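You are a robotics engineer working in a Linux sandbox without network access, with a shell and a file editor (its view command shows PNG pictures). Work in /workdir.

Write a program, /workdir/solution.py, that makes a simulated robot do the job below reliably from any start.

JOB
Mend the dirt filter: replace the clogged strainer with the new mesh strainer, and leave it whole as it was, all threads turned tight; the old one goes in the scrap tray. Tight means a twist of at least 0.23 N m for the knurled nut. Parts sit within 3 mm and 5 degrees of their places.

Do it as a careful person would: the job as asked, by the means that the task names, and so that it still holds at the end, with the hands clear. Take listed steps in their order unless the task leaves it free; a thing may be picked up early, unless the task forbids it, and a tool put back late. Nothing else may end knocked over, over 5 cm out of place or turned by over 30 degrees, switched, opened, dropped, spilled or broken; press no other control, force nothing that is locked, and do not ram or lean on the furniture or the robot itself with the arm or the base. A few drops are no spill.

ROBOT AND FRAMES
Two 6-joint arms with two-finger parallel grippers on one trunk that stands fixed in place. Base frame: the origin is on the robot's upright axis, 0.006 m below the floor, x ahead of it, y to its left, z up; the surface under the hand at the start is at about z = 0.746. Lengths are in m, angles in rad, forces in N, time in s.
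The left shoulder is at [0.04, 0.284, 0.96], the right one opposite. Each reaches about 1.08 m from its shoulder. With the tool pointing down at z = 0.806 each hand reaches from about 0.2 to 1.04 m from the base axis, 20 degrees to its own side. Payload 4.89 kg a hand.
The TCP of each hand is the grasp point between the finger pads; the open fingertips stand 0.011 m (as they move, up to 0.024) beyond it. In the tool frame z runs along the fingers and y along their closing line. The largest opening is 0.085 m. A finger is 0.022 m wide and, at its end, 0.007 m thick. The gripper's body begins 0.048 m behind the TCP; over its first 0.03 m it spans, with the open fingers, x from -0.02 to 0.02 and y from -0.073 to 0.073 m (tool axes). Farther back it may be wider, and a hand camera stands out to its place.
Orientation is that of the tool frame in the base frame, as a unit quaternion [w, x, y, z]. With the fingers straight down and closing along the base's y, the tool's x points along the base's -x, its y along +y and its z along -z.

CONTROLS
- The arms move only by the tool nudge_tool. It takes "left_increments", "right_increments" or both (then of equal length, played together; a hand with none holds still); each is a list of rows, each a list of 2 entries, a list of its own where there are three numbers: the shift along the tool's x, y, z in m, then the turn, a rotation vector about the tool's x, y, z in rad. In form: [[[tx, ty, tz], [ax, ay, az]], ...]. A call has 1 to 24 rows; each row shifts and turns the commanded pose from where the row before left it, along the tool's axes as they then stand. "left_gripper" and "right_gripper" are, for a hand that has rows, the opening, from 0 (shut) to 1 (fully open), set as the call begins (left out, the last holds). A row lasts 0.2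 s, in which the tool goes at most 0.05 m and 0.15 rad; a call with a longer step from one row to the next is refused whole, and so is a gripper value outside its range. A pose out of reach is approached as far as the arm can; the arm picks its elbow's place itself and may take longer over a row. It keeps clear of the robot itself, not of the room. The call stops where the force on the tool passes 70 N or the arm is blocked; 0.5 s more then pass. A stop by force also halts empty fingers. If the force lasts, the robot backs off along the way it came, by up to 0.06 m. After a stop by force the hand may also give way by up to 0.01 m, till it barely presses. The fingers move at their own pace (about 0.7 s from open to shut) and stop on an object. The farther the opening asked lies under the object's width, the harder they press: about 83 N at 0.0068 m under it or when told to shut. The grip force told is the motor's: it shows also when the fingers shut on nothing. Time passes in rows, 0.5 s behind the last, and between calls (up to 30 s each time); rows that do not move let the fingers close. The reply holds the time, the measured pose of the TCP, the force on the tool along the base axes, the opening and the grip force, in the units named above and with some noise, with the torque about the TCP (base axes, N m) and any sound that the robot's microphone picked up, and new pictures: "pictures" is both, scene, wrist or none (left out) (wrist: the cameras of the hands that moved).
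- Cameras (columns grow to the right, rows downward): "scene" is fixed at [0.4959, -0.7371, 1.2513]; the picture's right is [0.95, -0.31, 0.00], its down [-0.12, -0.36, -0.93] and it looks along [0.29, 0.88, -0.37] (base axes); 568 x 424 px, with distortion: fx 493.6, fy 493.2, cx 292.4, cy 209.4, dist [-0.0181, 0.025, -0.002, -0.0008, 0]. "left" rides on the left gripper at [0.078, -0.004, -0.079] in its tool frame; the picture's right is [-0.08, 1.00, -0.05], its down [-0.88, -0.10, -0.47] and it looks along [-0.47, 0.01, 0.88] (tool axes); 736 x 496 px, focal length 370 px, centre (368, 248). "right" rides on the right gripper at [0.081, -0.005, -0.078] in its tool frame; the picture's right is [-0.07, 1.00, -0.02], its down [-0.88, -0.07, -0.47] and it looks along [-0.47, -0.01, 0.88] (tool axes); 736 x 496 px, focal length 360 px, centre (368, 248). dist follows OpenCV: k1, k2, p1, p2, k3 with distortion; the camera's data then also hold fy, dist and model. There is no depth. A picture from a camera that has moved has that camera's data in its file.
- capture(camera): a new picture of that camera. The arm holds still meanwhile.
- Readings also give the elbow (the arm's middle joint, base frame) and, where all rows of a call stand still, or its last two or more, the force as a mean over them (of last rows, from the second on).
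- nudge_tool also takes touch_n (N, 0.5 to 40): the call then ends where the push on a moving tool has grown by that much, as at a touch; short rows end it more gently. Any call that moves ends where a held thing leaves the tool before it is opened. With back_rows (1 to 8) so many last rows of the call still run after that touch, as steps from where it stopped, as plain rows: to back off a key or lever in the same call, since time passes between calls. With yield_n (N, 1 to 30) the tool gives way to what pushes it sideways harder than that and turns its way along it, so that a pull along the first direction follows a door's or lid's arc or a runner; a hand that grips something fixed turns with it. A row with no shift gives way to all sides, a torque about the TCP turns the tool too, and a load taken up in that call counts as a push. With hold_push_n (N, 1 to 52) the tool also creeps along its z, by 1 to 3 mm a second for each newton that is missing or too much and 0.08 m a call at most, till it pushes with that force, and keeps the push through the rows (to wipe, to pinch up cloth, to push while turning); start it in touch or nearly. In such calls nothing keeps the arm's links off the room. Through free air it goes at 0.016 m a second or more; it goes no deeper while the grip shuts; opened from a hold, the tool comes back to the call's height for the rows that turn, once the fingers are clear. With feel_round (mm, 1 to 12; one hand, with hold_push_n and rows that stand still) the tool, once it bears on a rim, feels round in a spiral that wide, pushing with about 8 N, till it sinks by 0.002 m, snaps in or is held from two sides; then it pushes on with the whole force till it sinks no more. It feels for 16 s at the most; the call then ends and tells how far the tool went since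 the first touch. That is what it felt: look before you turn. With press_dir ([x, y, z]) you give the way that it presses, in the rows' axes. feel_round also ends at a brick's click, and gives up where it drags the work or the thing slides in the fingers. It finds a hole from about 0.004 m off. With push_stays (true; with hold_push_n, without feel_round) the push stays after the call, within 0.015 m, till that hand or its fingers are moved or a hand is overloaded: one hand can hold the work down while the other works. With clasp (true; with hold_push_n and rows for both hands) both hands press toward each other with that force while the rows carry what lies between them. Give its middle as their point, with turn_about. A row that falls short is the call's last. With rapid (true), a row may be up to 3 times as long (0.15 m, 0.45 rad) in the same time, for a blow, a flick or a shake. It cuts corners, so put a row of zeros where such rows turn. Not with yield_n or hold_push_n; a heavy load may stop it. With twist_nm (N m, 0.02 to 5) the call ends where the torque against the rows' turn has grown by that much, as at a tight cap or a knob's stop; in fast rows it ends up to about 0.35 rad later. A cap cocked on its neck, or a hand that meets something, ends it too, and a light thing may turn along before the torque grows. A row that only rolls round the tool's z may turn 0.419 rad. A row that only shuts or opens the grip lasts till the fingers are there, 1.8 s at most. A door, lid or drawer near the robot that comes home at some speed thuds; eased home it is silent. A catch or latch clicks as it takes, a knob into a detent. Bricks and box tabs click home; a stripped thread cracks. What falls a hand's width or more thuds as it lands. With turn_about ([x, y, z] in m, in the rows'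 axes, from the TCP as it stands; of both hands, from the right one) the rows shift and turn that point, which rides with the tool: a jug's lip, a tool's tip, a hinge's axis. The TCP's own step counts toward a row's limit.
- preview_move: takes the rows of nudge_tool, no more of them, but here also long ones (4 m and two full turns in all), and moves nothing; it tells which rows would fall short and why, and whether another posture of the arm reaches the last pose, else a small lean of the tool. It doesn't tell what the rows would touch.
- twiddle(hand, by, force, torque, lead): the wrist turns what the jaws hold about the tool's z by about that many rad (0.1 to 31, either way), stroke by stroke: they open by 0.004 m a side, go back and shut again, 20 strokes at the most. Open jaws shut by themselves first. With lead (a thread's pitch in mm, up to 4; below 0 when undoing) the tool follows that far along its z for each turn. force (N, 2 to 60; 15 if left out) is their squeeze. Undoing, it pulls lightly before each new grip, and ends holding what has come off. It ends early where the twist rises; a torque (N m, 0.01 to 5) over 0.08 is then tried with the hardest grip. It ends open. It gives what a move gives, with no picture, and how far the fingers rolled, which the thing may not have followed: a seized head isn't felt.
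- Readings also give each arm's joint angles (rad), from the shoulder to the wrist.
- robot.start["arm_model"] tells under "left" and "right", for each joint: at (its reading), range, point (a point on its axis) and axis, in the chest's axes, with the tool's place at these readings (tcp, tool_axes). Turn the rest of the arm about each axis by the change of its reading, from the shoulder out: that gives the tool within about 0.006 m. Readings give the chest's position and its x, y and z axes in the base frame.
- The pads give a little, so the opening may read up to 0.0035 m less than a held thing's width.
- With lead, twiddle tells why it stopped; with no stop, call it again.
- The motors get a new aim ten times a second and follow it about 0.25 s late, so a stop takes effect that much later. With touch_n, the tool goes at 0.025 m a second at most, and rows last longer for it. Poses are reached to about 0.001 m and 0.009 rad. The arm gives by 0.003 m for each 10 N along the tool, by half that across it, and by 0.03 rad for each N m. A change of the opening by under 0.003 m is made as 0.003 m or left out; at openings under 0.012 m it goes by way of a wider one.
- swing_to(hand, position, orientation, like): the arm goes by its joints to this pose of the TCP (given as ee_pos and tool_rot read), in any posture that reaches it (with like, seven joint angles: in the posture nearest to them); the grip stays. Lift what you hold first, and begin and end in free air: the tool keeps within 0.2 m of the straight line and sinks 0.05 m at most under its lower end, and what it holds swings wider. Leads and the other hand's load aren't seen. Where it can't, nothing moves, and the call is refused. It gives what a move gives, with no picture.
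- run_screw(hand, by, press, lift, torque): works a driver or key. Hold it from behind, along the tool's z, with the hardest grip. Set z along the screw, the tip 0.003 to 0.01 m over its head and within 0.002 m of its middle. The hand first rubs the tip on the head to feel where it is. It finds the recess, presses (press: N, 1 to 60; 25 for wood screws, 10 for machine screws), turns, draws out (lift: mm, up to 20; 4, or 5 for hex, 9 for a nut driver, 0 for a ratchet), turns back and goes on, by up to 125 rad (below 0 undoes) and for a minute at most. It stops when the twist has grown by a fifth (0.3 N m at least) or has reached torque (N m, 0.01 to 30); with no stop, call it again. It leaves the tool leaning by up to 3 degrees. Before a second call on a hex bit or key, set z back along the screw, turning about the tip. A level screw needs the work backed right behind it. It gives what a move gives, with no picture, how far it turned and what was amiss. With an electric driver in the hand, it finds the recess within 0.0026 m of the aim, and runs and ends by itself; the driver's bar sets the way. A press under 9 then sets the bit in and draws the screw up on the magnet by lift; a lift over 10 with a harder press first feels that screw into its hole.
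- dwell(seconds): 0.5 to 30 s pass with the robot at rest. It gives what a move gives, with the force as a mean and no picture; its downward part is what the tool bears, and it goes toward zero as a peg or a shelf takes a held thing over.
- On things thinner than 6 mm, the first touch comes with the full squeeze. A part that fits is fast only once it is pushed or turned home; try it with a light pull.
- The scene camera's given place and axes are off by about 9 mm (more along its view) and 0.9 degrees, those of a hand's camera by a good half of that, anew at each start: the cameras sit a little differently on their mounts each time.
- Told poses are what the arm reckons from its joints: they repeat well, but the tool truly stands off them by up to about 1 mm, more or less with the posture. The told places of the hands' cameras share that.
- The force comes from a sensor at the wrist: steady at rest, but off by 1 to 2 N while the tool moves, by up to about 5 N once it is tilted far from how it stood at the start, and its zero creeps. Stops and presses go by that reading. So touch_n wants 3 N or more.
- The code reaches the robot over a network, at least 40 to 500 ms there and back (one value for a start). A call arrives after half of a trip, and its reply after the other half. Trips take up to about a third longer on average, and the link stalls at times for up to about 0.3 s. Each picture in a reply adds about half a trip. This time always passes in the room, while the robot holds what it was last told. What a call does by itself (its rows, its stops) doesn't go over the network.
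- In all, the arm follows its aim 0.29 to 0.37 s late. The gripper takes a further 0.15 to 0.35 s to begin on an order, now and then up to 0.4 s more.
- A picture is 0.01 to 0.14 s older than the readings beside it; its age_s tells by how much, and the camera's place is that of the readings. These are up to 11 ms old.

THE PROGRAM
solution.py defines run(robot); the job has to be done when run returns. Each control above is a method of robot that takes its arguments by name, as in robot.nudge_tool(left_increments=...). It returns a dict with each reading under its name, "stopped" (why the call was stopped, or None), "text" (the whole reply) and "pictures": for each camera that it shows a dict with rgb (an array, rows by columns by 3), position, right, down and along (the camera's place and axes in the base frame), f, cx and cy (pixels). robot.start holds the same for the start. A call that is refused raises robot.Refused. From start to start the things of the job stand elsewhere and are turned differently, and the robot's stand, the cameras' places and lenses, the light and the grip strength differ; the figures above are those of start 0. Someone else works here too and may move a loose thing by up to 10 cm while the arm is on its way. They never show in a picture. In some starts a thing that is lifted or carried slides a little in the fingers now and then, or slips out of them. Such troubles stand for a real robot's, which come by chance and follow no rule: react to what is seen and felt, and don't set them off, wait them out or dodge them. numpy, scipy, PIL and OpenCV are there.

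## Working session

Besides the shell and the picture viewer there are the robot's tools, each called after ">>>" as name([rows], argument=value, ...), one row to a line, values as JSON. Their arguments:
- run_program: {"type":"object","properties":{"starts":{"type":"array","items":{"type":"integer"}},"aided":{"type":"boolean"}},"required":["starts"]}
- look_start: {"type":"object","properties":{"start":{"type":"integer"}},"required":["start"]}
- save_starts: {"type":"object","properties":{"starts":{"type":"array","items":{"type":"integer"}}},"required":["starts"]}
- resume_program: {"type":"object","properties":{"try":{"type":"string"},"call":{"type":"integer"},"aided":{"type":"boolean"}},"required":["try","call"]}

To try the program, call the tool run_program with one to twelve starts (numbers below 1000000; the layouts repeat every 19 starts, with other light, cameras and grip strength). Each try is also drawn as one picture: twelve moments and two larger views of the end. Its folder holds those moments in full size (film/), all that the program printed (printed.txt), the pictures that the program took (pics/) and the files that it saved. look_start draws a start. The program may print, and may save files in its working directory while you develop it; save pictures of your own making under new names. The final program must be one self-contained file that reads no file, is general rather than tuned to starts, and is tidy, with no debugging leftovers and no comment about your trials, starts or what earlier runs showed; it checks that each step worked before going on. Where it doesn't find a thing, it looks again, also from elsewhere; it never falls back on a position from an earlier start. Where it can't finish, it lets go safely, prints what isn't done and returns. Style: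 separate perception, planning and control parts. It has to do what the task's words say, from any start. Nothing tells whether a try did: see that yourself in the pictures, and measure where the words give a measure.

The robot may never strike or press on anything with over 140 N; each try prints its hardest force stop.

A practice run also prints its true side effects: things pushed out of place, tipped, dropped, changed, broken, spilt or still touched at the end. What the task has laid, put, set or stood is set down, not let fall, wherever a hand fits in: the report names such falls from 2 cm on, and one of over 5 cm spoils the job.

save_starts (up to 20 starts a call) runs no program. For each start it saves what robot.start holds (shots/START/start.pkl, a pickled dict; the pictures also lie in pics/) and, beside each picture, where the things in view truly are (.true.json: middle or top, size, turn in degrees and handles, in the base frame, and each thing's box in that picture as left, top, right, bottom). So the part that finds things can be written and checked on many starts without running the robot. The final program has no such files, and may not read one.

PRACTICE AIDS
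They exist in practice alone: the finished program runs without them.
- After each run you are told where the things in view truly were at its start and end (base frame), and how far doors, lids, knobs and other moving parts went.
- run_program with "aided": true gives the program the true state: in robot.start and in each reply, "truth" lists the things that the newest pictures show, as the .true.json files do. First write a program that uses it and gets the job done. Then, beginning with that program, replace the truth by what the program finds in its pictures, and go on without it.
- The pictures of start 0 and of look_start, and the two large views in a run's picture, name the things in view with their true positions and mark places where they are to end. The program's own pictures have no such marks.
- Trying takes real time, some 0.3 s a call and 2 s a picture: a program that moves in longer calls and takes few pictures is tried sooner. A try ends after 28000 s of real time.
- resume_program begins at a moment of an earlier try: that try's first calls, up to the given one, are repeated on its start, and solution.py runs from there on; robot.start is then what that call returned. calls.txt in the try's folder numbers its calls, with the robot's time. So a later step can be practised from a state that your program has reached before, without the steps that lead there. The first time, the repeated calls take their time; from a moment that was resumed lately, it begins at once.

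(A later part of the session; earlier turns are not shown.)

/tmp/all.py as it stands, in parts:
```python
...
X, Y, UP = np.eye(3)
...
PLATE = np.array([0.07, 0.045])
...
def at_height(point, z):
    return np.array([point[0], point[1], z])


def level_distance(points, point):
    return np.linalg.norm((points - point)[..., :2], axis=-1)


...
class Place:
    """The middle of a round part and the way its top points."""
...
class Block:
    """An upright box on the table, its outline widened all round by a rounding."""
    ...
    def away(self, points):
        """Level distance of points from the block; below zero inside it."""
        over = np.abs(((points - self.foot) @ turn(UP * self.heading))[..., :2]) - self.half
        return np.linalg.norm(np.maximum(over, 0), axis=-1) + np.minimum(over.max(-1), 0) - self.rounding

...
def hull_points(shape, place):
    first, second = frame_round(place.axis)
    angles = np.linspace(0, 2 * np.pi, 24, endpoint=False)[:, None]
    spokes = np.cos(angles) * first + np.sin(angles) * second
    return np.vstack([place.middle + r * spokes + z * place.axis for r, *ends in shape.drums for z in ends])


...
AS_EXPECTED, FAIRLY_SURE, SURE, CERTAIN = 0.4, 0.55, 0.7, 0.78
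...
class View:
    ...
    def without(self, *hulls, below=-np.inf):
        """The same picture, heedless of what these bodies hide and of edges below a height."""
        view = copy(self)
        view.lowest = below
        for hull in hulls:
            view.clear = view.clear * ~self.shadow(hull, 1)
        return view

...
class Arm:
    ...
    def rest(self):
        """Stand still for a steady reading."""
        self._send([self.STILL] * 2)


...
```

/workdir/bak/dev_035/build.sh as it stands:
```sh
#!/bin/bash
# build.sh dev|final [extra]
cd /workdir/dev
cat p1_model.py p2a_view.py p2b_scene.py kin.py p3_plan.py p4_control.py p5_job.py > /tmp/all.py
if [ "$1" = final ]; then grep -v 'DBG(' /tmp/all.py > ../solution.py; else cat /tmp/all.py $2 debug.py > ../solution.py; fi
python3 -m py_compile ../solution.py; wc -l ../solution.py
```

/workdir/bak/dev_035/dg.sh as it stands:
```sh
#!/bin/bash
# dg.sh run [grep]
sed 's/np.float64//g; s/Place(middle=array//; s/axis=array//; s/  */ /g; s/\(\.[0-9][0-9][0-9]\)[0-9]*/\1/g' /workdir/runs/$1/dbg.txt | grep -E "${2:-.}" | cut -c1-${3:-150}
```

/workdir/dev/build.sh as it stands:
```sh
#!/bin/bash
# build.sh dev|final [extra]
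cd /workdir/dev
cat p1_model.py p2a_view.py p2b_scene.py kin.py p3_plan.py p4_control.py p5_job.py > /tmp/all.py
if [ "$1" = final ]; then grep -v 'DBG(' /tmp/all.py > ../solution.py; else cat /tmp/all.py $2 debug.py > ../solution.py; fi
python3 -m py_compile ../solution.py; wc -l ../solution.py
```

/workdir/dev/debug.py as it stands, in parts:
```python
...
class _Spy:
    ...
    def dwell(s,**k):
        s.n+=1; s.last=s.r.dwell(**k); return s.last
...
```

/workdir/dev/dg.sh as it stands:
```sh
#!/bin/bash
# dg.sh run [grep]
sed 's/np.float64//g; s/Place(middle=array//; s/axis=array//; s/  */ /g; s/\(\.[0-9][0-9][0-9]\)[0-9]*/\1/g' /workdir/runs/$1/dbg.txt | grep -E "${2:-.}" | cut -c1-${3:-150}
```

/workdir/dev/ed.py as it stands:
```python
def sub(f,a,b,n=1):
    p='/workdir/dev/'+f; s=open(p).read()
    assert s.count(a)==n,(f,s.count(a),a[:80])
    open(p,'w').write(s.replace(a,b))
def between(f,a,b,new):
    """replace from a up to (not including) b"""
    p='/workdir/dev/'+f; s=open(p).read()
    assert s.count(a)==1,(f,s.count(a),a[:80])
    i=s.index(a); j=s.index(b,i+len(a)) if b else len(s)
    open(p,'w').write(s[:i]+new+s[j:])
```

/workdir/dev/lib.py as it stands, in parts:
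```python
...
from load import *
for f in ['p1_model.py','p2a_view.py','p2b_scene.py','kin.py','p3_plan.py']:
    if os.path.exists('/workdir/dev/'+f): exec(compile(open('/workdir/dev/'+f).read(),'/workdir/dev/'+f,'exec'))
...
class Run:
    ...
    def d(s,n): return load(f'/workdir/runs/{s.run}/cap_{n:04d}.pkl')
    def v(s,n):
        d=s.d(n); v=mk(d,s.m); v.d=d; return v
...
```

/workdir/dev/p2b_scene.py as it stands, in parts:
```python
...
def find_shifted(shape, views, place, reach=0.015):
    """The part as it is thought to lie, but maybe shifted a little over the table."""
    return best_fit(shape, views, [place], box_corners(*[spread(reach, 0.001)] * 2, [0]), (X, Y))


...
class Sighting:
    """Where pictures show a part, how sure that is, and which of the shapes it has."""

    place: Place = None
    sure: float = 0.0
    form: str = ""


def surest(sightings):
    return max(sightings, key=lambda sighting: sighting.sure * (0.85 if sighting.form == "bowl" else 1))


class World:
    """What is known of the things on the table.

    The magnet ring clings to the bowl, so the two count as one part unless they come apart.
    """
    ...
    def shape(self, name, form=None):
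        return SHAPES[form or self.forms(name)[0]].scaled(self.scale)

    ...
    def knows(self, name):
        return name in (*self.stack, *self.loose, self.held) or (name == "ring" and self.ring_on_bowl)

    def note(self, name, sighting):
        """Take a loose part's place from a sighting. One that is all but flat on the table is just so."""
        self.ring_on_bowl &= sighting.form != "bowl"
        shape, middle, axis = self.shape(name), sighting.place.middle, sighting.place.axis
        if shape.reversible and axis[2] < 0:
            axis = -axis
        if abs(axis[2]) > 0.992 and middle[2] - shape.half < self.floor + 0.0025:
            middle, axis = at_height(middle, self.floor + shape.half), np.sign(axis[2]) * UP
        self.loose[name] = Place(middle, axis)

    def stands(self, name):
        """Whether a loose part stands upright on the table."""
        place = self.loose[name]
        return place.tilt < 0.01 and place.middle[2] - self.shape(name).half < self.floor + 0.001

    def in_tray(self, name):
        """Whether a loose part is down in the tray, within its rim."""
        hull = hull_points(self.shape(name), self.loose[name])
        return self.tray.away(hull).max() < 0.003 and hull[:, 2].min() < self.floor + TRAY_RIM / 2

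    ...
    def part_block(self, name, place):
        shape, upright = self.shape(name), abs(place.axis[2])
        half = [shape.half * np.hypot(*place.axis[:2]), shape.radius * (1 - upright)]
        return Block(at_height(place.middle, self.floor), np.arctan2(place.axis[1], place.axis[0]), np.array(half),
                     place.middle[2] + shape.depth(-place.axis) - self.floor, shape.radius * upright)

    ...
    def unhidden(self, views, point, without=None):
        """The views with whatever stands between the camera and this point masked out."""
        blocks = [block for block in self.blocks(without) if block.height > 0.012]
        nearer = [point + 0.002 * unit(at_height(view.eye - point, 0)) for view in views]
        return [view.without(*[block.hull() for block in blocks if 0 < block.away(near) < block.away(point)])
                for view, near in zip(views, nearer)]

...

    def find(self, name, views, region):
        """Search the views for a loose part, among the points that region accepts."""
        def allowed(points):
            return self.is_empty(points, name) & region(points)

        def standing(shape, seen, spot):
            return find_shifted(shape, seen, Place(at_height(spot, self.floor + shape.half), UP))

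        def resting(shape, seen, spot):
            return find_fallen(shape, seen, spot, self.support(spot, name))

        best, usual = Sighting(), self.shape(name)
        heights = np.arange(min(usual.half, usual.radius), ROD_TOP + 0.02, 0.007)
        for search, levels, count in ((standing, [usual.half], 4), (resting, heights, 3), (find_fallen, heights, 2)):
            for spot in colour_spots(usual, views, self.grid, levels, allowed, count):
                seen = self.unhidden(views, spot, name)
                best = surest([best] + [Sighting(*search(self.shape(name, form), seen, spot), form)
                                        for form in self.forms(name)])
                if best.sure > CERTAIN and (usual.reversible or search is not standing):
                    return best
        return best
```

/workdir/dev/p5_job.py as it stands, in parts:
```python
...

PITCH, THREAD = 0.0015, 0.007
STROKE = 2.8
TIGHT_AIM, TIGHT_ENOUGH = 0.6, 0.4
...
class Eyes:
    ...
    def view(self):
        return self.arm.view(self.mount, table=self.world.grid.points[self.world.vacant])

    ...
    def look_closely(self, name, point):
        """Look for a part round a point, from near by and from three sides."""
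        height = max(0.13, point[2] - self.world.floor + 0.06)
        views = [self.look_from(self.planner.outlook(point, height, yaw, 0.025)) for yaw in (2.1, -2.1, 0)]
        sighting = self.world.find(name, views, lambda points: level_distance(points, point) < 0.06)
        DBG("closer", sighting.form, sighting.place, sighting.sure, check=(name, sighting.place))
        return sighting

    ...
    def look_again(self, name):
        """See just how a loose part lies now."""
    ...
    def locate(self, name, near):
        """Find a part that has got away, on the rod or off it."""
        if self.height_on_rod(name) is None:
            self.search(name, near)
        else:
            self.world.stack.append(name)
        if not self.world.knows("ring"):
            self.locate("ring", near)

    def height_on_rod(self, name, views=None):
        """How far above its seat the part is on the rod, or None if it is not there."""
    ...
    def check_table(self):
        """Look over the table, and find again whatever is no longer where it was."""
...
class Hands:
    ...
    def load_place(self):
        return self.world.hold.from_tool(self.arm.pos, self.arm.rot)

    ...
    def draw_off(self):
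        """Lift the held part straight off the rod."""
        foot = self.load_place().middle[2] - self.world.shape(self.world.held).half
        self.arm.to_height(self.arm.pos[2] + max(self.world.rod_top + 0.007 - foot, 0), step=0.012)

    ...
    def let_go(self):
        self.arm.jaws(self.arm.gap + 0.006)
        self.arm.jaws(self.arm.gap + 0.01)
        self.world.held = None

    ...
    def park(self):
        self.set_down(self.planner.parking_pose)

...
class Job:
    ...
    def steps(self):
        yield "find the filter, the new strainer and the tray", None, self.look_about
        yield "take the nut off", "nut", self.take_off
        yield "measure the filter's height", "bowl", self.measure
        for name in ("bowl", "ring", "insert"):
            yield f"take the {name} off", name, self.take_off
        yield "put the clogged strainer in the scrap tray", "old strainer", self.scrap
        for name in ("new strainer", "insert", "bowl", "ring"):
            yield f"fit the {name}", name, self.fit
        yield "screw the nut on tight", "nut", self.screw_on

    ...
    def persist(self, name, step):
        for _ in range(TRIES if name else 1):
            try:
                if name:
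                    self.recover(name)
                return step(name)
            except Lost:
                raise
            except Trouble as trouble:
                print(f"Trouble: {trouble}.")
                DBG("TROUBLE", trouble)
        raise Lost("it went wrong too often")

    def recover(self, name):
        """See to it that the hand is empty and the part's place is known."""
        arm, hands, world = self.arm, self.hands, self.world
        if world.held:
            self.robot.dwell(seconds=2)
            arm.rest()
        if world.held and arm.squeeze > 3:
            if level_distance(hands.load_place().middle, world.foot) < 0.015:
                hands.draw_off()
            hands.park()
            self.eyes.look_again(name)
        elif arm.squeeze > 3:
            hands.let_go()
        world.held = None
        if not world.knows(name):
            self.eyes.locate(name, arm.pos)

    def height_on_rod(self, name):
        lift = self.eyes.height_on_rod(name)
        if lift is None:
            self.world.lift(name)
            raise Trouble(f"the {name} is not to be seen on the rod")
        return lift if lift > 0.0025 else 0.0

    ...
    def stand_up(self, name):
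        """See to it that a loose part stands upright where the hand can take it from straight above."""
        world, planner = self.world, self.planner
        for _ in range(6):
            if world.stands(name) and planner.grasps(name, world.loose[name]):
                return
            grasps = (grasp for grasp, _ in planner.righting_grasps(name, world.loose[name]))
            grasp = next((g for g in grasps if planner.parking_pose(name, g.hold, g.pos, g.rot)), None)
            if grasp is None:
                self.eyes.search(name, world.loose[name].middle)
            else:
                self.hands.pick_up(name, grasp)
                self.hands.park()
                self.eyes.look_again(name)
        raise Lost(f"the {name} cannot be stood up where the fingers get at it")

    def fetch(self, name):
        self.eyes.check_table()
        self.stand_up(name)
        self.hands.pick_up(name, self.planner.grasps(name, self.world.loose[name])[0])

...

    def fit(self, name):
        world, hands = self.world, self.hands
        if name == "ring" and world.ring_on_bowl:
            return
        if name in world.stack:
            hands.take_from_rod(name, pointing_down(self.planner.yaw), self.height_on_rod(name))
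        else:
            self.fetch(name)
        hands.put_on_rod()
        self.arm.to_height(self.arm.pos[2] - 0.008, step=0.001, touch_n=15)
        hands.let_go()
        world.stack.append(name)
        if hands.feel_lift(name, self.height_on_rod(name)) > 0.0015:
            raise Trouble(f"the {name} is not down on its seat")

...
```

```bash
cd /workdir/dev; ./dg.sh 039_start73 'insert|TROUBLE|DROP|!!' 175 | head -60
```

```text
[190 392s] on rod insert -0.757 0.977 ERR [-0. 0.1 -0.5] tilt 0/0
[196 401s] hold insert [-0.1 -0.1 24.1] 0.83 seen [-0.642 -0.041 0.889] 0 0.024 56.1 ERR [-0.2 0.2 0.3] tilt 0/0
[205 411s] in hand insert [-0.206 -0. 0.258] 1.908e-14 0.999 ERR [-0.3 0.6 0.6] tilt 1/0
[209 418s] in hand insert [-0.136 -0. -0.117] 6.362e-15 1.0 ERR [-0.6 0.4 0.5] tilt 0/0
[212 422s] set down insert [-0.742 1.391 -0.243] ([ 0.57 , -0.093 , 0.759]), ([0.000, 0.000, 1. ]))
[239 466s] DROP old strainer [-0.021 0.086 0.152]
[239 466s] TROUBLE the part slipped out of the fingers
[297 583s] TROUBLE the old strainer was not as it had been seen
[368 689s] DROP new strainer [-0.030 -0.062 0.130]
[368 689s] TROUBLE the part slipped out of the fingers
[528 976s] approach insert 0.985 ERR [-0. 0.2 1.1] tilt 0/0
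[531 980s] approach insert 0.960 ERR [0. 0.4 1.1] tilt 0/0
[534 984s] approach insert 0.991 ERR [-0. 0.5 1.1] tilt 0/0
[535 986s] flip insert 0.991 0.620
[542 992s] hold insert [ 0.2 0.2 25.4] 1.0 seen [-0.902 -0.051 1.051] 0 0.024 55.5 ERR [0.2 0.6 1.1] tilt 0/0
[545 996s] DROP insert [-0.045 -0.063 0.098]
[545 996s] TROUBLE the part slipped out of the fingers
[556 1016s] on rod insert 0 0 ERR [ 91. 129. 99.3] tilt 0/0
[565 1028s] search insert ([ 0.570, -0.084, 0.758]), ([-0.033 , 0.033, -0.998])) 0.798 ERR [1.9 7.6 0.2] tilt 177/0
[575 1053s] closer insert ([ 0.572, -0.083, 0.757]), ([-0.051, -0.033 , 0.998])) 0.808 ERR [ 3.7 8.4 -0.6] tilt 4/0
[581 1064s] approach insert 0.776 ERR [2.8 7.7 1.1] tilt 0/0
[584 1069s] approach insert 0.799 ERR [2.8 8.1 1.1] tilt 0/0
[587 1073s] approach insert 0.791 ERR [2.2 7.9 1.1] tilt 0/0
[588 1074s] flip insert 0.791 0.779
[593 1079s] missed insert 0.040 95.9
[593 1079s] TROUBLE the fingers missed the insert
[604 1100s] on rod insert 0 0 ERR [ 88. 121. 99.3] tilt 0/180
[613 1111s] search insert ([ 0.571, -0.084, 0.757]), ([-0.003, 0.012, -0.999])) 0.784 ERR [-0.7 -0.9 -0.7] tilt 179/180
[623 1136s] closer insert ([ 0.572, -0.084, 0.757]), ([-0.033, -0.011, 0.999])) 0.820 ERR [ 0.9 -0.4 -0.8] tilt 2/180
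[629 1149s] approach insert 0.725 ERR [-0.3 -0.4 1.1] tilt 0/180
[632 1153s] approach insert 0.845 ERR [-0.2 -0.3 1.1] tilt 0/180
[635 1157s] approach insert 0.683 ERR [ 1. -0. 1.1] tilt 0/180
[636 1158s] flip insert 0.683 0.850
[636 1158s] TROUBLE the insert stands the other way up
[643 1169s] approach insert 0.742 ERR [-0.4 -0.5 1.1] tilt 180/180
[646 1174s] approach insert 0.835 ERR [-0.5 -0.5 1.1] tilt 180/180
[649 1178s] approach insert 0.830 ERR [ 0.6 -0.1 1.1] tilt 180/180
[650 1179s] flip insert 0.830 0.784
[657 1186s] hold insert [ 0.9 0.1 19.7] 0.8 seen [-2.2 -0. 3.4] -5.551e-17 0.041 36.6 ERR [-0.4 0.5 1.1] tilt 180/180
[661 1191s] in hand insert [-0.142 -0. 0.055] 1.916e-14 0.886 ERR [0.1 0.6 0.4] tilt 122/122 TRUESLIDE [-0. -0. -0.7]
[664 1196s] set down insert [ 0.210 0.152 -0.257] ([ 0.57 , -0.093 , 0.764]), ([-0.830, -0.176, -0.528]))
[679 1224s] closer insert ([ 0.569 , -0.089, 0.763]), ([-0.793, -0.293, -0.533 ])) 0.961 ERR [0. 0.7 0.1] tilt 122/122
[683 1233s] approach insert 0.853 ERR [0.9 0.5 0.1] tilt 122/122
[686 1238s] approach insert 0.955 ERR [1.2 1.1 0.1] tilt 122/122
[689 1242s] approach insert 0.924 ERR [2.6 1.5 0.1] tilt 122/122
[690 1243s] flip insert 0.924 0.756
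[695 1248s] hold insert [ 3.1 -0.2 15. ] 0.98 seen [ 0.856 0.119 -1.124] 1.11e-16 0.041 36.6 ERR [2.3 1.4 0.1] tilt 122/122
[699 1255s] in hand insert [ 0.565 -0. -0.104] 1.149e-14 0.989 ERR [-0.3 0.9 -2. ] tilt 27/27 TRUESLIDE [-0.6 -0.4 0.3]
[702 1262s] set down insert [-0.1 0.3 -3.3] ([ 0.565 , -0.093 , 0.766]), ([-0.460, -0.042, 0.886]))
[717 1292s] closer insert ([ 0.572, -0.093, 0.758 ]), ([-0.001, -0.004, 1. ])) 0.963 ERR [-0.4 0.1 0. ] tilt 0/0
[721 1300s] approach insert 0.970 ERR [-0.5 -0.3 1.1] tilt 0/0
[724 1305s] approach insert 0.960 ERR [-0.6 -0.3 1.1] tilt 0/0
[727 1309s] approach insert 0.985 ERR [-0.4 -0.1 1.1] tilt 0/0
[728 1310s] flip insert 0.985 0.592
[733 1315s] hold insert [ 0.1 0.1 23.4] 1.0 seen [-0.850 -0.038 0.968] 0 0.025 57 ERR [-0.3 0.6 1.1] tilt 0/0
[737 1321s] in hand insert [-0.063 -0. -0.014] 1.272e-14 0.990 ERR [-0.7 0.6 0.4] tilt 0/0
[741 1325s] in hand insert [-0.336 0. -0.032] 1.272e-14 1.0 ERR [-0.7 -0.3 1. ] tilt 0/0
[746 1333s] push insert -0.1 [-0.391 0.292] [ 0.5 -0.1 0.9]
[758 1355s] on rod insert -0.660 0.974 ERR [-0.4 -0.1 -0.4] tilt 0/0
[762 1363s] felt insert -0.277
```

```bash
cd /workdir/dev; mkdir -p ../bak; cp -r /workdir/dev ../bak/dev_040; cat ed.py lib.py; python3 - <<'EOF'
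from ed import *
sub('p2b_scene.py','''    """Where pictures show a part, how sure that is, and which of the shapes it has."""

    place: Place = None
    sure: float = 0.0
    form: str = ""


def surest(sightings):
    return max(sightings, key=lambda sighting: sighting.sure * (0.85 if sighting.form == "bowl" else 1))
''','''    """Where pictures show a part, how sure that is, and which of the shapes it has.

    ring is the place of a ring that sits off the middle of the bowl.
    """

    place: Place = None
    sure: float = 0.0
    form: str = ""
    ring: Place = None


def surest(sightings):
    """The best sighting. A bare bowl counts for less, since its edges also fit a bowl with the ring on."""
    return max(sightings, key=lambda seen: seen.sure * (0.85 if seen.form == "bowl" and not seen.ring else 1))
''')
sub('p2b_scene.py','''        self.loose[name] = Place(middle, axis)

    def stands(''','''        self.loose[name] = Place(middle, axis)
        if sighting.ring:
            self.loose["ring"] = sighting.ring

    def riders(self, name):
        """The loose parts that rest on top of a loose part."""
        block = self.part_block(name, self.loose[name])
        return [other for other, place in self.loose.items()
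                if block.away(place.middle) < 0 and place.middle[2] > self.floor + block.height]

    def stands(''')
sub('p2b_scene.py','''    def find(self, name, views, region):''','''    def find_apart(self, views, near):
        """The bowl standing near a point with the ring off its middle."""
        ring, bowl = self.shape("ring"), self.shape("bowl", "bowl")
        heights = self.floor + np.array([2 * bowl.half + ring.half, bowl.half])
        top, top_sure = find_shifted(ring, views, Place(at_height(near, heights[0]), UP), 0.035)
        views = [view.without(hull_points(ring, top)) for view in self.unhidden(views, top.middle, "bowl")]
        place, sure = find_shifted(bowl, views, Place(at_height(top.middle, heights[1]), UP), 0.03)
        return Sighting(place, min(sure, top_sure) * (level_distance(top.middle, place.middle) > 0.0015), "bowl", top)

    def find(self, name, views, region):''')
sub('p5_job.py','''        sighting = self.world.find(name, views, lambda points: level_distance(points, point) < 0.06)
''','''        sighting = self.world.find_apart(views, point) if name == "bowl" and self.world.ring_on_bowl else Sighting()
        if sighting.sure < SURE:
            sighting = self.world.find(name, views, lambda points: level_distance(points, point) < 0.06)
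''')
sub('p5_job.py','''            self.world.stack.append(name)
        if not self.world.knows("ring"):
            self.locate("ring", near)
''','''            self.world.stack.append(name)
''')
sub('p5_job.py','''                if name:
                    self.recover(name)
''','''                if name:
                    self.recover()
''')
between('p5_job.py','    def recover(self, name):','    def height_on_rod(self, name):\n        lift = self.eyes','''    def recover(self):
        """See to it that the hand is empty and that every part's place is known."""
        arm, hands, world, held = self.arm, self.hands, self.world, self.world.held
        if held:
            self.robot.dwell(seconds=2)
            arm.rest()
        if held and arm.squeeze > 3:
            if level_distance(hands.load_place().middle, world.foot) < 0.03:
                hands.draw_off()
            hands.park()
            self.eyes.look_again(held)
        elif arm.squeeze > 3:
            hands.let_go()
        world.held = None
        for name in ("old strainer", *BUILD):
            if not world.knows(name):
                self.eyes.locate(name, arm.pos)
        if held and world.stack:
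            self.height_on_rod(world.stack[-1])

''')
sub('p5_job.py','''PITCH, THREAD = 0.0015, 0.007
''','''BUILD = ("new strainer", "insert", "bowl", "ring", "nut")
PITCH, THREAD = 0.0015, 0.007
''')
sub('p5_job.py','''        for name in ("new strainer", "insert", "bowl", "ring"):
''','''        for name in BUILD[:-1]:
''')
sub('p5_job.py','''        for _ in range(6):
            if world.stands(name)''','''        for _ in range(6):
            for rider in world.riders(name):
                self.stand_up(rider)
                self.eyes.look_again(name)
            if world.stands(name)''')
sub('p5_job.py','''    def fit(self, name):
        world, hands = self.world, self.hands
        if name == "ring" and world.ring_on_bowl:
            return
''','''    def build_up_to(self, name):
        """Fit again whatever belongs under a part and has come off the rod."""
        for under in BUILD[:BUILD.index(name)]:
            if under not in self.world.stack:
                self.fit(under)

    def fit(self, name):
        world, hands = self.world, self.hands
        if name == "ring" and world.ring_on_bowl:
            return
''')
sub('p5_job.py','''    def fetch(self, name):
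        self.eyes.check_table()
''','''    def fetch(self, name):
        self.build_up_to(name)
        self.eyes.check_table()
''')
EOF
grep -n -A24 'def recover' p5_job.py
```

```text
def sub(f,a,b,n=1):
    p='/workdir/dev/'+f; s=open(p).read()
    assert s.count(a)==n,(f,s.count(a),a[:80])
    open(p,'w').write(s.replace(a,b))
def between(f,a,b,new):
    """replace from a up to (not including) b"""
    p='/workdir/dev/'+f; s=open(p).read()
    assert s.count(a)==1,(f,s.count(a),a[:80])
    i=s.index(a); j=s.index(b,i+len(a)) if b else len(s)
    open(p,'w').write(s[:i]+new+s[j:])
import glob,os
from load import *
for f in ['p1_model.py','p2a_view.py','p2b_scene.py','kin.py','p3_plan.py']:
    if os.path.exists('/workdir/dev/'+f): exec(compile(open('/workdir/dev/'+f).read(),'/workdir/dev/'+f,'exec'))
np.set_printoptions(suppress=True,precision=4,linewidth=200)
def mk(d,m): return View(d['pic'],m,d['pos'],d['rot'],d['gap'])
def draw(v,items,raw,sc=2):
    im=cv2.resize((raw*(0.6+0.4*v.clear[...,None])+(1-v.clear[...,None])*[0,40,0]).astype(np.uint8),None,fx=sc,fy=sc,interpolation=cv2.INTER_CUBIC)
    for sh,pl in items:
        p,n,k=visible_edges(sh,pl,v)
        for q,kk in zip(v.project(p),k): cv2.circle(im,tuple(((q+0.5)*sc-0.5).round().astype(int).tolist()),1,[(0,255,0),(0,255,255),(255,0,255)][kk],-1)
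    return im
import re
NAMES={'nut':'knurled nut','ring':'magnet ring','bowl':'filter bowl','insert':'swirl insert','old strainer':'clogged strainer','new strainer':'mesh strainer'}
class Run:
    def __init__(s,run):
        s.run=run; s.dbg=open(f'/workdir/runs/{run}/dbg.txt').read().split('\n')
        l=[x for x in s.dbg if 'calib' in x][1]
        s.m=Mount(); s.m.set(np.array([float(x) for x in re.findall(r'float64\((.*?)\)',l)]))
        top=np.array(re.findall(r'calib \[(.*?)\]',l)[0].split(),float)
        t=[x for x in s.dbg if '] table' in x][0].split()
        s.w=World(at_height(top,float(t[3])),float(t[5]))
        s.ns=[int(f[-8:-4]) for f in sorted(glob.glob(f'/workdir/runs/{run}/cap_*.pkl'))]
    def d(s,n): return load(f'/workdir/runs/{s.run}/cap_{n:04d}.pkl')
    def v(s,n):
        d=s.d(n); v=mk(d,s.m); v.d=d; return v
def crop(v,items,centre,half=90,sc=3):
    im=draw(v,items,v.d['pic']['rgb'],sc); c=(v.project(centre)*sc).astype(int)+half*sc
    im=cv2.copyMakeBorder(im,*[half*sc]*4,cv2.BORDER_CONSTANT); c=np.clip(c,half*sc,np.array(im.shape[1::-1])-half*sc)
    return im[c[1]-half*sc:c[1]+half*sc,c[0]-half*sc:c[0]+half*sc]
488:    def recover(self):
489-        """See to it that the hand is empty and that every part's place is known."""
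490-        arm, hands, world, held = self.arm, self.hands, self.world, self.world.held
491-        if held:
492-            self.robot.dwell(seconds=2)
493-            arm.rest()
494-        if held and arm.squeeze > 3:
495-            if level_distance(hands.load_place().middle, world.foot) < 0.03:
496-                hands.draw_off()
497-            hands.park()
498-            self.eyes.look_again(held)
499-        elif arm.squeeze > 3:
500-            hands.let_go()
501-        world.held = None
502-        for name in ("old strainer", *BUILD):
503-            if not world.knows(name):
504-                self.eyes.locate(name, arm.pos)
505-        if held and world.stack:
506-            self.height_on_rod(world.stack[-1])
507-
508-    def height_on_rod(self, name):
509-        lift = self.eyes.height_on_rod(name)
510-        if lift is None:
511-            self.world.lift(name)
512-            raise Trouble(f"the {name} is not to be seen on the rod")
```

```bash
cd /workdir/dev; python3 - <<'EOF'
from ed import *
sub('p5_job.py','''            self.eyes.look_again(held)
''','''            self.eyes.look_again(held)
            if world.stack:
                self.height_on_rod(world.stack[-1])
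''')
sub('p5_job.py','''        if held and world.stack:
            self.height_on_rod(world.stack[-1])
''','')
EOF
cat > t10.py <<'EOF'
from lib import *
import time
for run in sorted(glob.glob('/workdir/runs/03[789]_*')):
    R=Run(os.path.basename(run))
    for l in R.dbg:
        if '] closer bowl' not in l: continue
        n=int(l[1:].split()[0]); ns=[k for k in R.ns if k<=n][-3:]
        vs=[R.v(k) for k in ns]; w=R.w
        w.plate=Block(w.foot,0,PLATE,0.009); w.stack=[]
        T=vs[-1].d['truth']; b,r=(np.array(T[k]['centre']) for k in ('filter bowl','magnet ring'))
        t=time.time(); s=w.find_apart(vs,b+[0.01,-0.008,0])
        print(R.run,n,'true off',((r-b)*1000).round(),T['filter bowl']['tilt'],'sure %.2f'%s.sure,'bowl err',((s.place.middle-b)*1000).round(1),'ring err',((s.ring.middle-r)*1000).round(1),'%.1fs'%(time.time()-t))
EOF
python3 t10.py
```

```text
038_start58 267 true off [110. 201.  -7.] 90 sure 0.00 bowl err [24.3 -9.9 14.7] ring err [-100.  -209.    71.1] 0.2s
038_start58 306 true off [127. 188. -21.] 0 sure 0.00 bowl err [ 0.3 -0.4  0.7] ring err [-117.  -196.    71.1] 0.2s
038_start59 220 true off [-3. -2. 52.] 0 sure 0.79 bowl err [-0.4 -0.1  0.4] ring err [-0.2 -0.   0.4] 0.2s
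038_start60 455 true off [-1.  0. 47.] 0 sure 0.00 bowl err [10.  -8.   1.6] ring err [11.  -8.   1.8] 0.2s
038_start61 257 true off [  8. 105.  -7.] 90 sure 0.00 bowl err [-10.8  11.   14.5] ring err [   2.  -113.    70.2] 0.2s
038_start61 330 true off [-14. 116.  -7.] 90 sure 0.00 bowl err [-4.1 17.7 14.5] ring err [  24.  -124.    70.2] 0.2s
038_start61 360 true off [-14. 116.  -7.] 90 sure 0.00 bowl err [  6.  -19.4  14.5] ring err [  24.  -124.    70.2] 0.2s
038_start61 389 true off [-14. 116.  -7.] 90 sure 0.00 bowl err [  4.5 -18.4  14.5] ring err [  24.  -124.    70.2] 0.2s
038_start61 419 true off [-14. 116.  -7.] 90 sure 0.00 bowl err [  5.6 -17.1  14.5] ring err [  24.  -124.    70.2] 0.2s
038_start61 449 true off [-14. 116.  -7.] 90 sure 0.00 bowl err [  5.8 -18.7  14.5] ring err [  24.  -124.    70.2] 0.2s
038_start61 479 true off [-14. 116.  -7.] 90 sure 0.00 bowl err [-4.2 18.6 14.5] ring err [  24.  -124.    70.2] 0.2s
038_start61 509 true off [-14. 116.  -7.] 90 sure 0.00 bowl err [-3.9 20.3 14.5] ring err [  24.  -124.    70.2] 0.2s
038_start63 213 true off [ 255. -251.  720.] 90 sure 0.00 bowl err [ 33.1  -7.7 753.6] ring err [-245.   243.    79.2] 0.2s
038_start63 232 true off [ 255. -251.  720.] 90 sure 0.00 bowl err [ 31.2 -31.1 753.6] ring err [-245.   243.    79.2] 0.2s
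038_start63 252 true off [ 255. -251.  720.] 90 sure 0.00 bowl err [ 15.8 -32.4 753.6] ring err [-245.   243.    79.2] 0.1s
038_start63 298 true off [ 255. -251.  720.] 90 sure 0.00 bowl err [ 10.   -8.  753.6] ring err [-245.   243.    79.2] 0.1s
038_start64 588 true off [-185.  -13.  -22.] 90 sure 0.00 bowl err [16.2 -0.2 14.1] ring err [195.    5.   86.4] 0.2s
038_start64 655 true off [-154.   -6.  -36.] 0 sure 0.00 bowl err [ 0.1 -0.3  0.1] ring err [164.   -2.   86.4] 0.2s
038_start65 270 true off [-3. -1. 46.] 0 sure 0.70 bowl err [0.1 0.  1. ] ring err [-0.4 -0.1  1.1] 0.2s
038_start66 468 true off [-40.  69. -40.] 10 sure 0.00 bowl err [ 3.  -2.2 -3.2] ring err [ 50. -77.  88.] 0.2s
038_start66 534 true off [ 39. 106. -36.] 0 sure 0.00 bowl err [0.2 0.2 0.8] ring err [ -29. -114.   88.] 0.2s
038_start66 582 true off [252. 234. -21.] 89 sure 0.00 bowl err [10.  -8.  15.8] ring err [-242. -242.   88.] 0.1s
038_start66 602 true off [252. 234. -21.] 89 sure 0.00 bowl err [10.  -8.  15.8] ring err [-242. -242.   88.] 0.1s
038_start66 630 true off [252. 234. -21.] 89 sure 0.00 bowl err [10.  -8.  15.8] ring err [-242. -242.   88.] 0.1s
038_start66 649 true off [252. 234. -21.] 89 sure 0.00 bowl err [10.  -8.  15.8] ring err [-242. -242.   88.] 0.0s
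038_start66 669 true off [252. 234. -21.] 89 sure 0.00 bowl err [10.  -8.  15.8] ring err [-242. -242.   88.] 0.1s
038_start66 698 true off [252. 234. -21.] 89 sure 0.00 bowl err [10.  -8.  15.8] ring err [-242. -242.   88.] 0.1s
039_start58 279 true off [ 433. -400.  -21.] 90 sure 0.00 bowl err [-8.8 14.1 14.8] ring err [-423.   392.    85.1] 0.2s
039_start58 309 true off [ 433. -400.  -21.] 90 sure 0.00 bowl err [10.  -8.  14.8] ring err [-423.   392.    85.1] 0.2s
039_start58 348 true off [ 418. -379.  -35.] 0 sure 0.00 bowl err [ 0.4 -0.9  0.8] ring err [-408.   371.    85.1] 0.2s
039_start67 188 true off [-1. -4. 52.] 0 sure 0.78 bowl err [-0.   0.6 -0.1] ring err [-0.6  0.5  0.1] 0.2s
039_start70 257 true off [-16.  -1.  48.] 0 sure 0.73 bowl err [ 0.1 -0.8 -0.4] ring err [-0.  -0.  -0.2] 0.2s
039_start70 285 true off [-16.  -1.  48.] 0 sure 0.69 bowl err [ 0.2 -0.8 -0.4] ring err [ 0.1  0.2 -0.2] 0.2s
039_start70 304 true off [-16.  -1.  48.] 0 sure 0.72 bowl err [-0.1 -0.4 -0.4] ring err [ 0.4  0.3 -0.2] 0.2s
039_start70 324 true off [-16.  -1.  48.] 0 sure 0.64 bowl err [ 0.7 -0.8 -0.4] ring err [-0.   0.2 -0.2] 0.2s
039_start70 343 true off [-16.  -1.  48.] 0 sure 0.62 bowl err [ 1.1 -1.3 -0.4] ring err [ 0.2  0.3 -0.2] 0.2s
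039_start70 363 true off [-16.  -1.  48.] 0 sure 0.72 bowl err [ 0.3 -0.6 -0.4] ring err [ 0.5 -0.2 -0.2] 0.1s
039_start70 382 true off [-16.  -1.  48.] 0 sure 0.85 bowl err [ 0.2 -1.  -0.4] ring err [ 0.3 -0.3 -0.2] 0.2s
039_start70 736 true off [459. 255. -20.] 0 sure 0.00 bowl err [10.  -8.  -0.4] ring err [-449.  -263.    67.8] 0.1s
039_start70 755 true off [459. 255. -20.] 0 sure 0.00 bowl err [10.  -8.  -0.4] ring err [-449.  -263.    67.8] 0.1s
039_start72 446 true off [-200. -154.  -22.] 90 sure 0.00 bowl err [17.6 21.9 14.7] ring err [210.  146.   87.4] 0.2s
039_start72 506 true off [-200. -154.  -22.] 90 sure 0.00 bowl err [15.4 22.3 14.7] ring err [210.  146.   87.4] 0.2s
039_start72 547 true off [-149.  -93.  -37.] 0 sure 0.00 bowl err [-1.  -0.2 -0.3] ring err [159.   85.   87.4] 0.2s
039_start72 593 true off [ 48. -94. -22.] 90 sure 0.00 bowl err [12.9  6.  14.7] ring err [-38.   86.   87.4] 0.2s
039_start72 636 true off [ -48. -107.  -37.] 0 sure 0.00 bowl err [-1.1  0.5 -0.3] ring err [58.  99.  87.4] 0.2s
039_start72 682 true off [-136. -206.  -37.] 0 sure 0.00 bowl err [-3.4  3.6 -0.3] ring err [146.  198.   87.4] 0.2s
039_start73 815 true off [ -8. 234. -21.] 90 sure 0.00 bowl err [-18.6   0.2  14.8] ring err [  18.  -242.    84.4] 0.2s
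039_start73 882 true off [-40. 243. -35.] 0 sure 0.00 bowl err [-0.8  0.8  0.8] ring err [  50.  -251.    84.4] 0.2s
```

```bash
cd /workdir/dev; python3 - <<'EOF'
from ed import *
sub('p2b_scene.py','''        return Sighting(place, min(sure, top_sure) * (level_distance(top.middle, place.middle) > 0.0015), "bowl", top)
''','''        apart = min(sure, top_sure) > AS_EXPECTED and level_distance(top.middle, place.middle) > 0.0015
        return Sighting(place, max(sure, top_sure) * apart, "bowl", top)
''')
EOF
python3 t10.py | grep -v 'sure 0.00'; cat x_drop.py; ./build.sh dev x_drop.py
```

```text
038_start59 220 true off [-3. -2. 52.] 0 sure 0.86 bowl err [-0.4 -0.1  0.4] ring err [-0.2 -0.   0.4] 0.2s
038_start65 270 true off [-3. -1. 46.] 0 sure 0.70 bowl err [0.1 0.  1. ] ring err [-0.4 -0.1  1.1] 0.2s
039_start67 188 true off [-1. -4. 52.] 0 sure 0.82 bowl err [-0.   0.6 -0.1] ring err [-0.6  0.5  0.1] 0.2s
039_start70 257 true off [-16.  -1.  48.] 0 sure 0.87 bowl err [ 0.1 -0.8 -0.4] ring err [-0.  -0.  -0.2] 0.2s
039_start70 285 true off [-16.  -1.  48.] 0 sure 0.82 bowl err [ 0.2 -0.8 -0.4] ring err [ 0.1  0.2 -0.2] 0.2s
039_start70 304 true off [-16.  -1.  48.] 0 sure 0.74 bowl err [-0.1 -0.4 -0.4] ring err [ 0.4  0.3 -0.2] 0.2s
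039_start70 324 true off [-16.  -1.  48.] 0 sure 0.82 bowl err [ 0.7 -0.8 -0.4] ring err [-0.   0.2 -0.2] 0.2s
039_start70 343 true off [-16.  -1.  48.] 0 sure 0.88 bowl err [ 1.1 -1.3 -0.4] ring err [ 0.2  0.3 -0.2] 0.2s
039_start70 363 true off [-16.  -1.  48.] 0 sure 0.93 bowl err [ 0.3 -0.6 -0.4] ring err [ 0.5 -0.2 -0.2] 0.1s
039_start70 382 true off [-16.  -1.  48.] 0 sure 0.94 bowl err [ 0.2 -1.  -0.4] ring err [ 0.3 -0.3 -0.2] 0.2s
DROP={'p':0.025,'max':4}
2123 ../solution.py
```

>>> run_program(starts=[70,67], aided=true)

```text
start 70: the program ran to its end; ended at 1681 s after 780 calls; force stops 0; side effects: none; picture: runs/041_start70/film.png
truly, at the start (base frame, m): mesh strainer middle [0.764, -0.142, 0.772], turned 107.0 degrees; filter bowl middle [0.703, -0.085, 0.827], turned -100.0 degrees; magnet ring middle [0.703, -0.085, 0.875], turned -100.0 degrees; knurled nut middle [0.703, -0.085, 0.89], turned -77.0 degrees; scrap tray top [0.748, 0.127, 0.747], turned -85.0 degrees; scrap tray middle [0.748, 0.127, 0.759], turned -85.0 degrees
truly, at the end (base frame, m): mesh strainer middle [0.704, -0.085, 0.815], turned 107.0 degrees; filter bowl middle [0.704, -0.085, 0.827], turned -61.0 degrees; magnet ring middle [0.704, -0.085, 0.875], turned -112.0 degrees; knurled nut middle [0.703, -0.085, 0.889], turned -73.0 degrees; clogged strainer middle [0.749, 0.126, 0.764], turned -88.0 degrees; scrap tray top [0.748, 0.127, 0.747], turned -85.0 degrees
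Trouble: the part slipped out of the fingers.
Trouble: the part slipped out of the fingers.
Trouble: the part slipped out of the fingers.
Trouble: the part slipped out of the fingers.
The nut is on its seat and bore 0.62 N m.
The filter is mended.

start 67: the program ran to its end; ended at 1325 s after 701 calls; force stops 0; side effects: none; picture: runs/041_start67/film.png
truly, at the start (base frame, m): mesh strainer middle [0.736, 0.036, 0.767], turned 104.0 degrees; filter bowl middle [0.636, -0.005, 0.826], turned -87.0 degrees; magnet ring middle [0.636, -0.005, 0.878], turned -87.0 degrees; knurled nut middle [0.636, -0.005, 0.895], turned 132.0 degrees; scrap tray top [0.597, 0.233, 0.739], turned -75.0 degrees; scrap tray middle [0.597, 0.233, 0.75], turned -75.0 degrees
truly, at the end (base frame, m): mesh strainer middle [0.636, -0.005, 0.813], turned 103.0 degrees; filter bowl middle [0.637, -0.005, 0.826], turned -86.0 degrees; magnet ring middle [0.637, -0.005, 0.878], turned -80.0 degrees; knurled nut middle [0.636, -0.005, 0.894], turned 29.0 degrees; clogged strainer middle [0.596, 0.244, 0.771], turned -42.0 degrees; scrap tray top [0.597, 0.233, 0.739], turned -75.0 degrees
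Trouble: the part slipped out of the fingers.
Trouble: the part slipped out of the fingers.
Trouble: the part slipped out of the fingers.
Trouble: the part slipped out of the fingers.
Trouble: the part slipped out of the fingers.
The nut is on its seat and bore 0.64 N m.
The filter is mended.
```

```bash
cd /workdir/dev; ./dg.sh 041_start70 'DROP|TROUBLE|JUMP|search|closer|hold (ring|bowl)|missed|felt|set down|push|!!' 180 | head -60; echo; ./dg.sh 041_start67 'DROP|TROUBLE|JUMP|search|closer|hold (ring|bowl)|missed|felt|set down|push|!!' 180 | head -60
```

```text
[44 82s] search new strainer ([ 0.762, -0.141, 0.771]), ([0., 0., 1.])) 0.821 ERR [-1.3 0.2 -0.8] tilt 0/0
[54 108s] closer new strainer ([ 0.763, -0.141, 0.771]), ([0., 0., 1.])) 0.915 ERR [-0.8 0.3 -0.8] tilt 0/0
[73 152s] felt nut -0.1
[120 284s] JUMP knurled nut since 69 [0.703, -0.085, 0.89] -> [0.703, -0.085, 0.897] 0
[135 320s] DROP nut [-0.084 0.007 0.144]
[135 320s] TROUBLE the part slipped out of the fingers
[154 359s] search nut ([ 0.637, -0.078, 0.750]), ([-0.092, -0.052, 0.994])) 0.887 ERR [ 0.1 -0.4 -0.8] tilt 6/0
[164 387s] closer nut ([ 0.636, -0.078 , 0.750]), ([-0.019, 0.012, 0.999])) 0.900 ERR [-0.7 0. -0.7] tilt 1/0
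[189 431s] set down nut [-0.080 0.321 0.300] ([ 0.578, -0.08 , 0.750]), ([-0.000, -0. , 1. ]))
[204 465s] closer nut ([ 0.580, -0.079, 0.750]), ([0.003, 0.006, 1. ])) 0.912 ERR [ 0.2 -0.6 -0.5] tilt 0/0
[209 479s] felt bowl -1.073
[230 518s] hold bowl [ 0.6 0.4 25.7] 0.83 seen [-0.805 0.045 0.702] -4.337e-19 0.054 18 ERR [-0.3 -0.7 6.1] tilt 0/0
[234 528s] DROP bowl [-0.073 0.076 0.131]
[234 528s] TROUBLE the part slipped out of the fingers
[252 564s] search bowl ([0.633, 0.036, 0.783]), ([0., 0., 1.])) 0.846 ERR [ 0.6 -1.1 -0.6] tilt 0/0
[262 600s] closer bowl ([0.632, 0.037, 0.783 ]), ([-0.003, -0.002, 1. ])) 0.866 ERR [-0.2 -0.5 -1. ] tilt 0/0
[279 644s] search ring ([ 0.625, -0.055, 0.749]), ([0., 0., 1.])) 0.869 ERR [ 0.1 -0.3 -0.8] tilt 0/0
[289 671s] closer ring ([ 0.624, -0.054, 0.749]), ([0., 0., 1.])) 0.967 ERR [-0.2 0.1 -0.8] tilt 0/0
[322 732s] set down insert [-0.275 -0.180 0.056] ([ 0.678, -0.24 , 0.753]), ([0.000, 0.000, 1. ]))
[345 779s] DROP old strainer [-0.000 -0.000 0.209]
[345 779s] TROUBLE the part slipped out of the fingers
[376 847s] DROP old strainer [0.016 0.070 0.154]
[376 847s] TROUBLE the part slipped out of the fingers
[395 883s] search old strainer ([0.773, 0.147, 0.762]), ([-0.322, -0.946, -0.007])) 0.829 ERR [ 1.5 -1.5 -1.5] tilt 90/90
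[406 914s] closer old strainer ([0.772, 0.148, 0.763 ]), ([ 0.327, 0.944, -0.003])) 0.800 ERR [ 0.1 -0.7 -1. ] tilt 90/90
[443 991s] set down old strainer [-0.458 -0.016 -0.906] ([0.749, 0.125, 0.763]), ([-0.999, -0.032, 0.000]))
[458 1024s] closer old strainer ([0.748, 0.126 , 0.763]), ([ 0.999, 0.031, -0.009 ])) 0.898 ERR [-0.1 0. -0.9] tilt 91/90
[501 1099s] push new strainer 0 [-0.594 -0.235] [0.1 0.5 0.5]
[517 1136s] felt new strainer -0.525
[546 1185s] push insert -0.2 [-0.251 -0.542] [-0.4 0.5 1.4]
[562 1221s] felt insert -0.117
[580 1247s] hold bowl [ 0.2 0.1 31.9] 0.89 seen [-1.304 -0.068 0.960] 0 0.053 17.3 ERR [-1.4 -0.5 -0.6] tilt 0/0
[595 1274s] push bowl -0 [-0.379 -0.335] [-1.7 0.8 1.4]
[611 1310s] felt bowl 0.054
[630 1340s] hold ring [-0.5 0. 18.1] 0.96 seen [-0.415 -0.016 0.444] -4.337e-19 0.040 17.8 ERR [-0.4 -0.8 -0.8] tilt 0/0
[644 1362s] push ring -0.1 [ 0.499 -0.246] [-0.7 1.2 -0.4]
[660 1398s] felt ring 1.11e-13
[696 1457s] push nut 1.4 [0.022 0.069 ] [-1. 0. 1.2]
[777 1674s] felt nut 0.194

[44 69s] search new strainer ([0.735 , 0.036, 0.766]), ([-0.017, -0.011, 0.999])) 0.831 ERR [-1. 0.2 -0.1] tilt 1/0
[54 102s] closer new strainer ([0.735, 0.035, 0.767]), ([0., 0., 1.])) 0.889 ERR [-0.7 -0.2 0.1] tilt 0/0
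[74 141s] felt nut -0.1
[124 263s] JUMP knurled nut since 70 [0.636, -0.005, 0.895] -> [0.636, -0.005, 0.902] 0
[133 280s] set down nut [ 0.978 0.908 -0.392] ([ 0.510, -0.004, 0.743]), ([0., 0., 1.]))
[141 297s] felt bowl -0.646
[159 327s] hold bowl [ 0.6 -0.1 25.4] 0.82 seen [-0.658 0.079 1.059] -1.084e-19 0.059 47.3 ERR [-0.6 0.5 7.9] tilt 0/0
[163 337s] DROP bowl [-0.098 -0.080 0.096]
[163 337s] TROUBLE the part slipped out of the fingers
[166 343s] !! call [0.536, -0.085, 0.833] stopped in row 1 (right hand): the held thing left the tool; the commanded pose is now the None []
[166 343s] TROUBLE the part slipped out of the fingers
[186 376s] search bowl ([ 0.525, -0.054, 0.779]), ([0., 0., 1.])) 0.889 ERR [-0.1 1.1 -0.2] tilt 0/0
[196 409s] closer bowl ([ 0.526, -0.055, 0.779]), ([0., 0., 1.])) 0.889 ERR [ 0.1 0.3 -0.2] tilt 0/0
[213 448s] search ring ([ 0.570, -0.188, 0.742]), ([0., 0., 1.])) 0.877 ERR [-1.5 1.3 0.6] tilt 0/0
[224 472s] closer ring ([ 0.571, -0.189, 0.742]), ([0., 0., 1.])) 0.975 ERR [-0.5 0.1 0.6] tilt 0/0
[251 515s] DROP insert [-0.000 -0.000 0.204]
[251 515s] TROUBLE the part slipped out of the fingers
[294 588s] set down insert [ 0.747 0.324 -0.057] ([0.505, 0.095, 0.746]), ([0.001, 0.000, 1. ]))
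[317 629s] DROP old strainer [0.000 0.000 0.245]
[317 629s] TROUBLE the part slipped out of the fingers
[352 695s] set down old strainer [0.2 0.2 3.3] ([0.593, 0.243, 0.771]), ([0.001 , 0.000, 1. ]))
[366 722s] closer old strainer ([0.595, 0.244 , 0.770]), ([-0.001 , 0.005, 1. ])) 0.931 ERR [-0.6 -0. -0.6] tilt 0/0
[409 785s] push new strainer -0.2 [ 0.179 -0.532] [-0.5 -0.6 2.1]
[425 818s] felt new strainer -0.295
[455 860s] push insert -0 [0.627 0.211 ] [-0.2 -0.2 1.7]
[471 892s] felt insert -0.213
[489 913s] hold bowl [-0.4 0. 32.3] 0.91 seen [-0.968 0.016 0.875] 0 0.059 51.8 ERR [-0. -0.1 -0.2] tilt 0/0
[505 937s] push bowl 0 [0.452 0.334] [-0.5 -0.1 0.6]
[521 968s] felt bowl -0.242
[540 993s] hold ring [-0.6 -0.1 16.8] 0.87 seen [-0.813 0.009 1.430] -1.084e-19 0.044 45.5 ERR [-0.1 0.3 0.6] tilt 0/0
[543 1001s] DROP ring [-0.001 -0.000 0.199]
[543 1001s] TROUBLE the part slipped out of the fingers
[569 1049s] hold ring [-0.6 -0.4 17.2] 0.9 seen [-0.757 0.056 1.253] -4.337e-19 0.043 38.2 ERR [0.3 0.2 0.5] tilt 0/0
[570 1050s] push ring -0.1 [ 0.896 -0.154] [-0.6 0. 0.5]
[586 1082s] felt ring -0.2
[621 1130s] push nut 0.4 [-0.113 -0.019] [-1.1 -0.6 0.8]
[698 1320s] felt nut 0.019
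```

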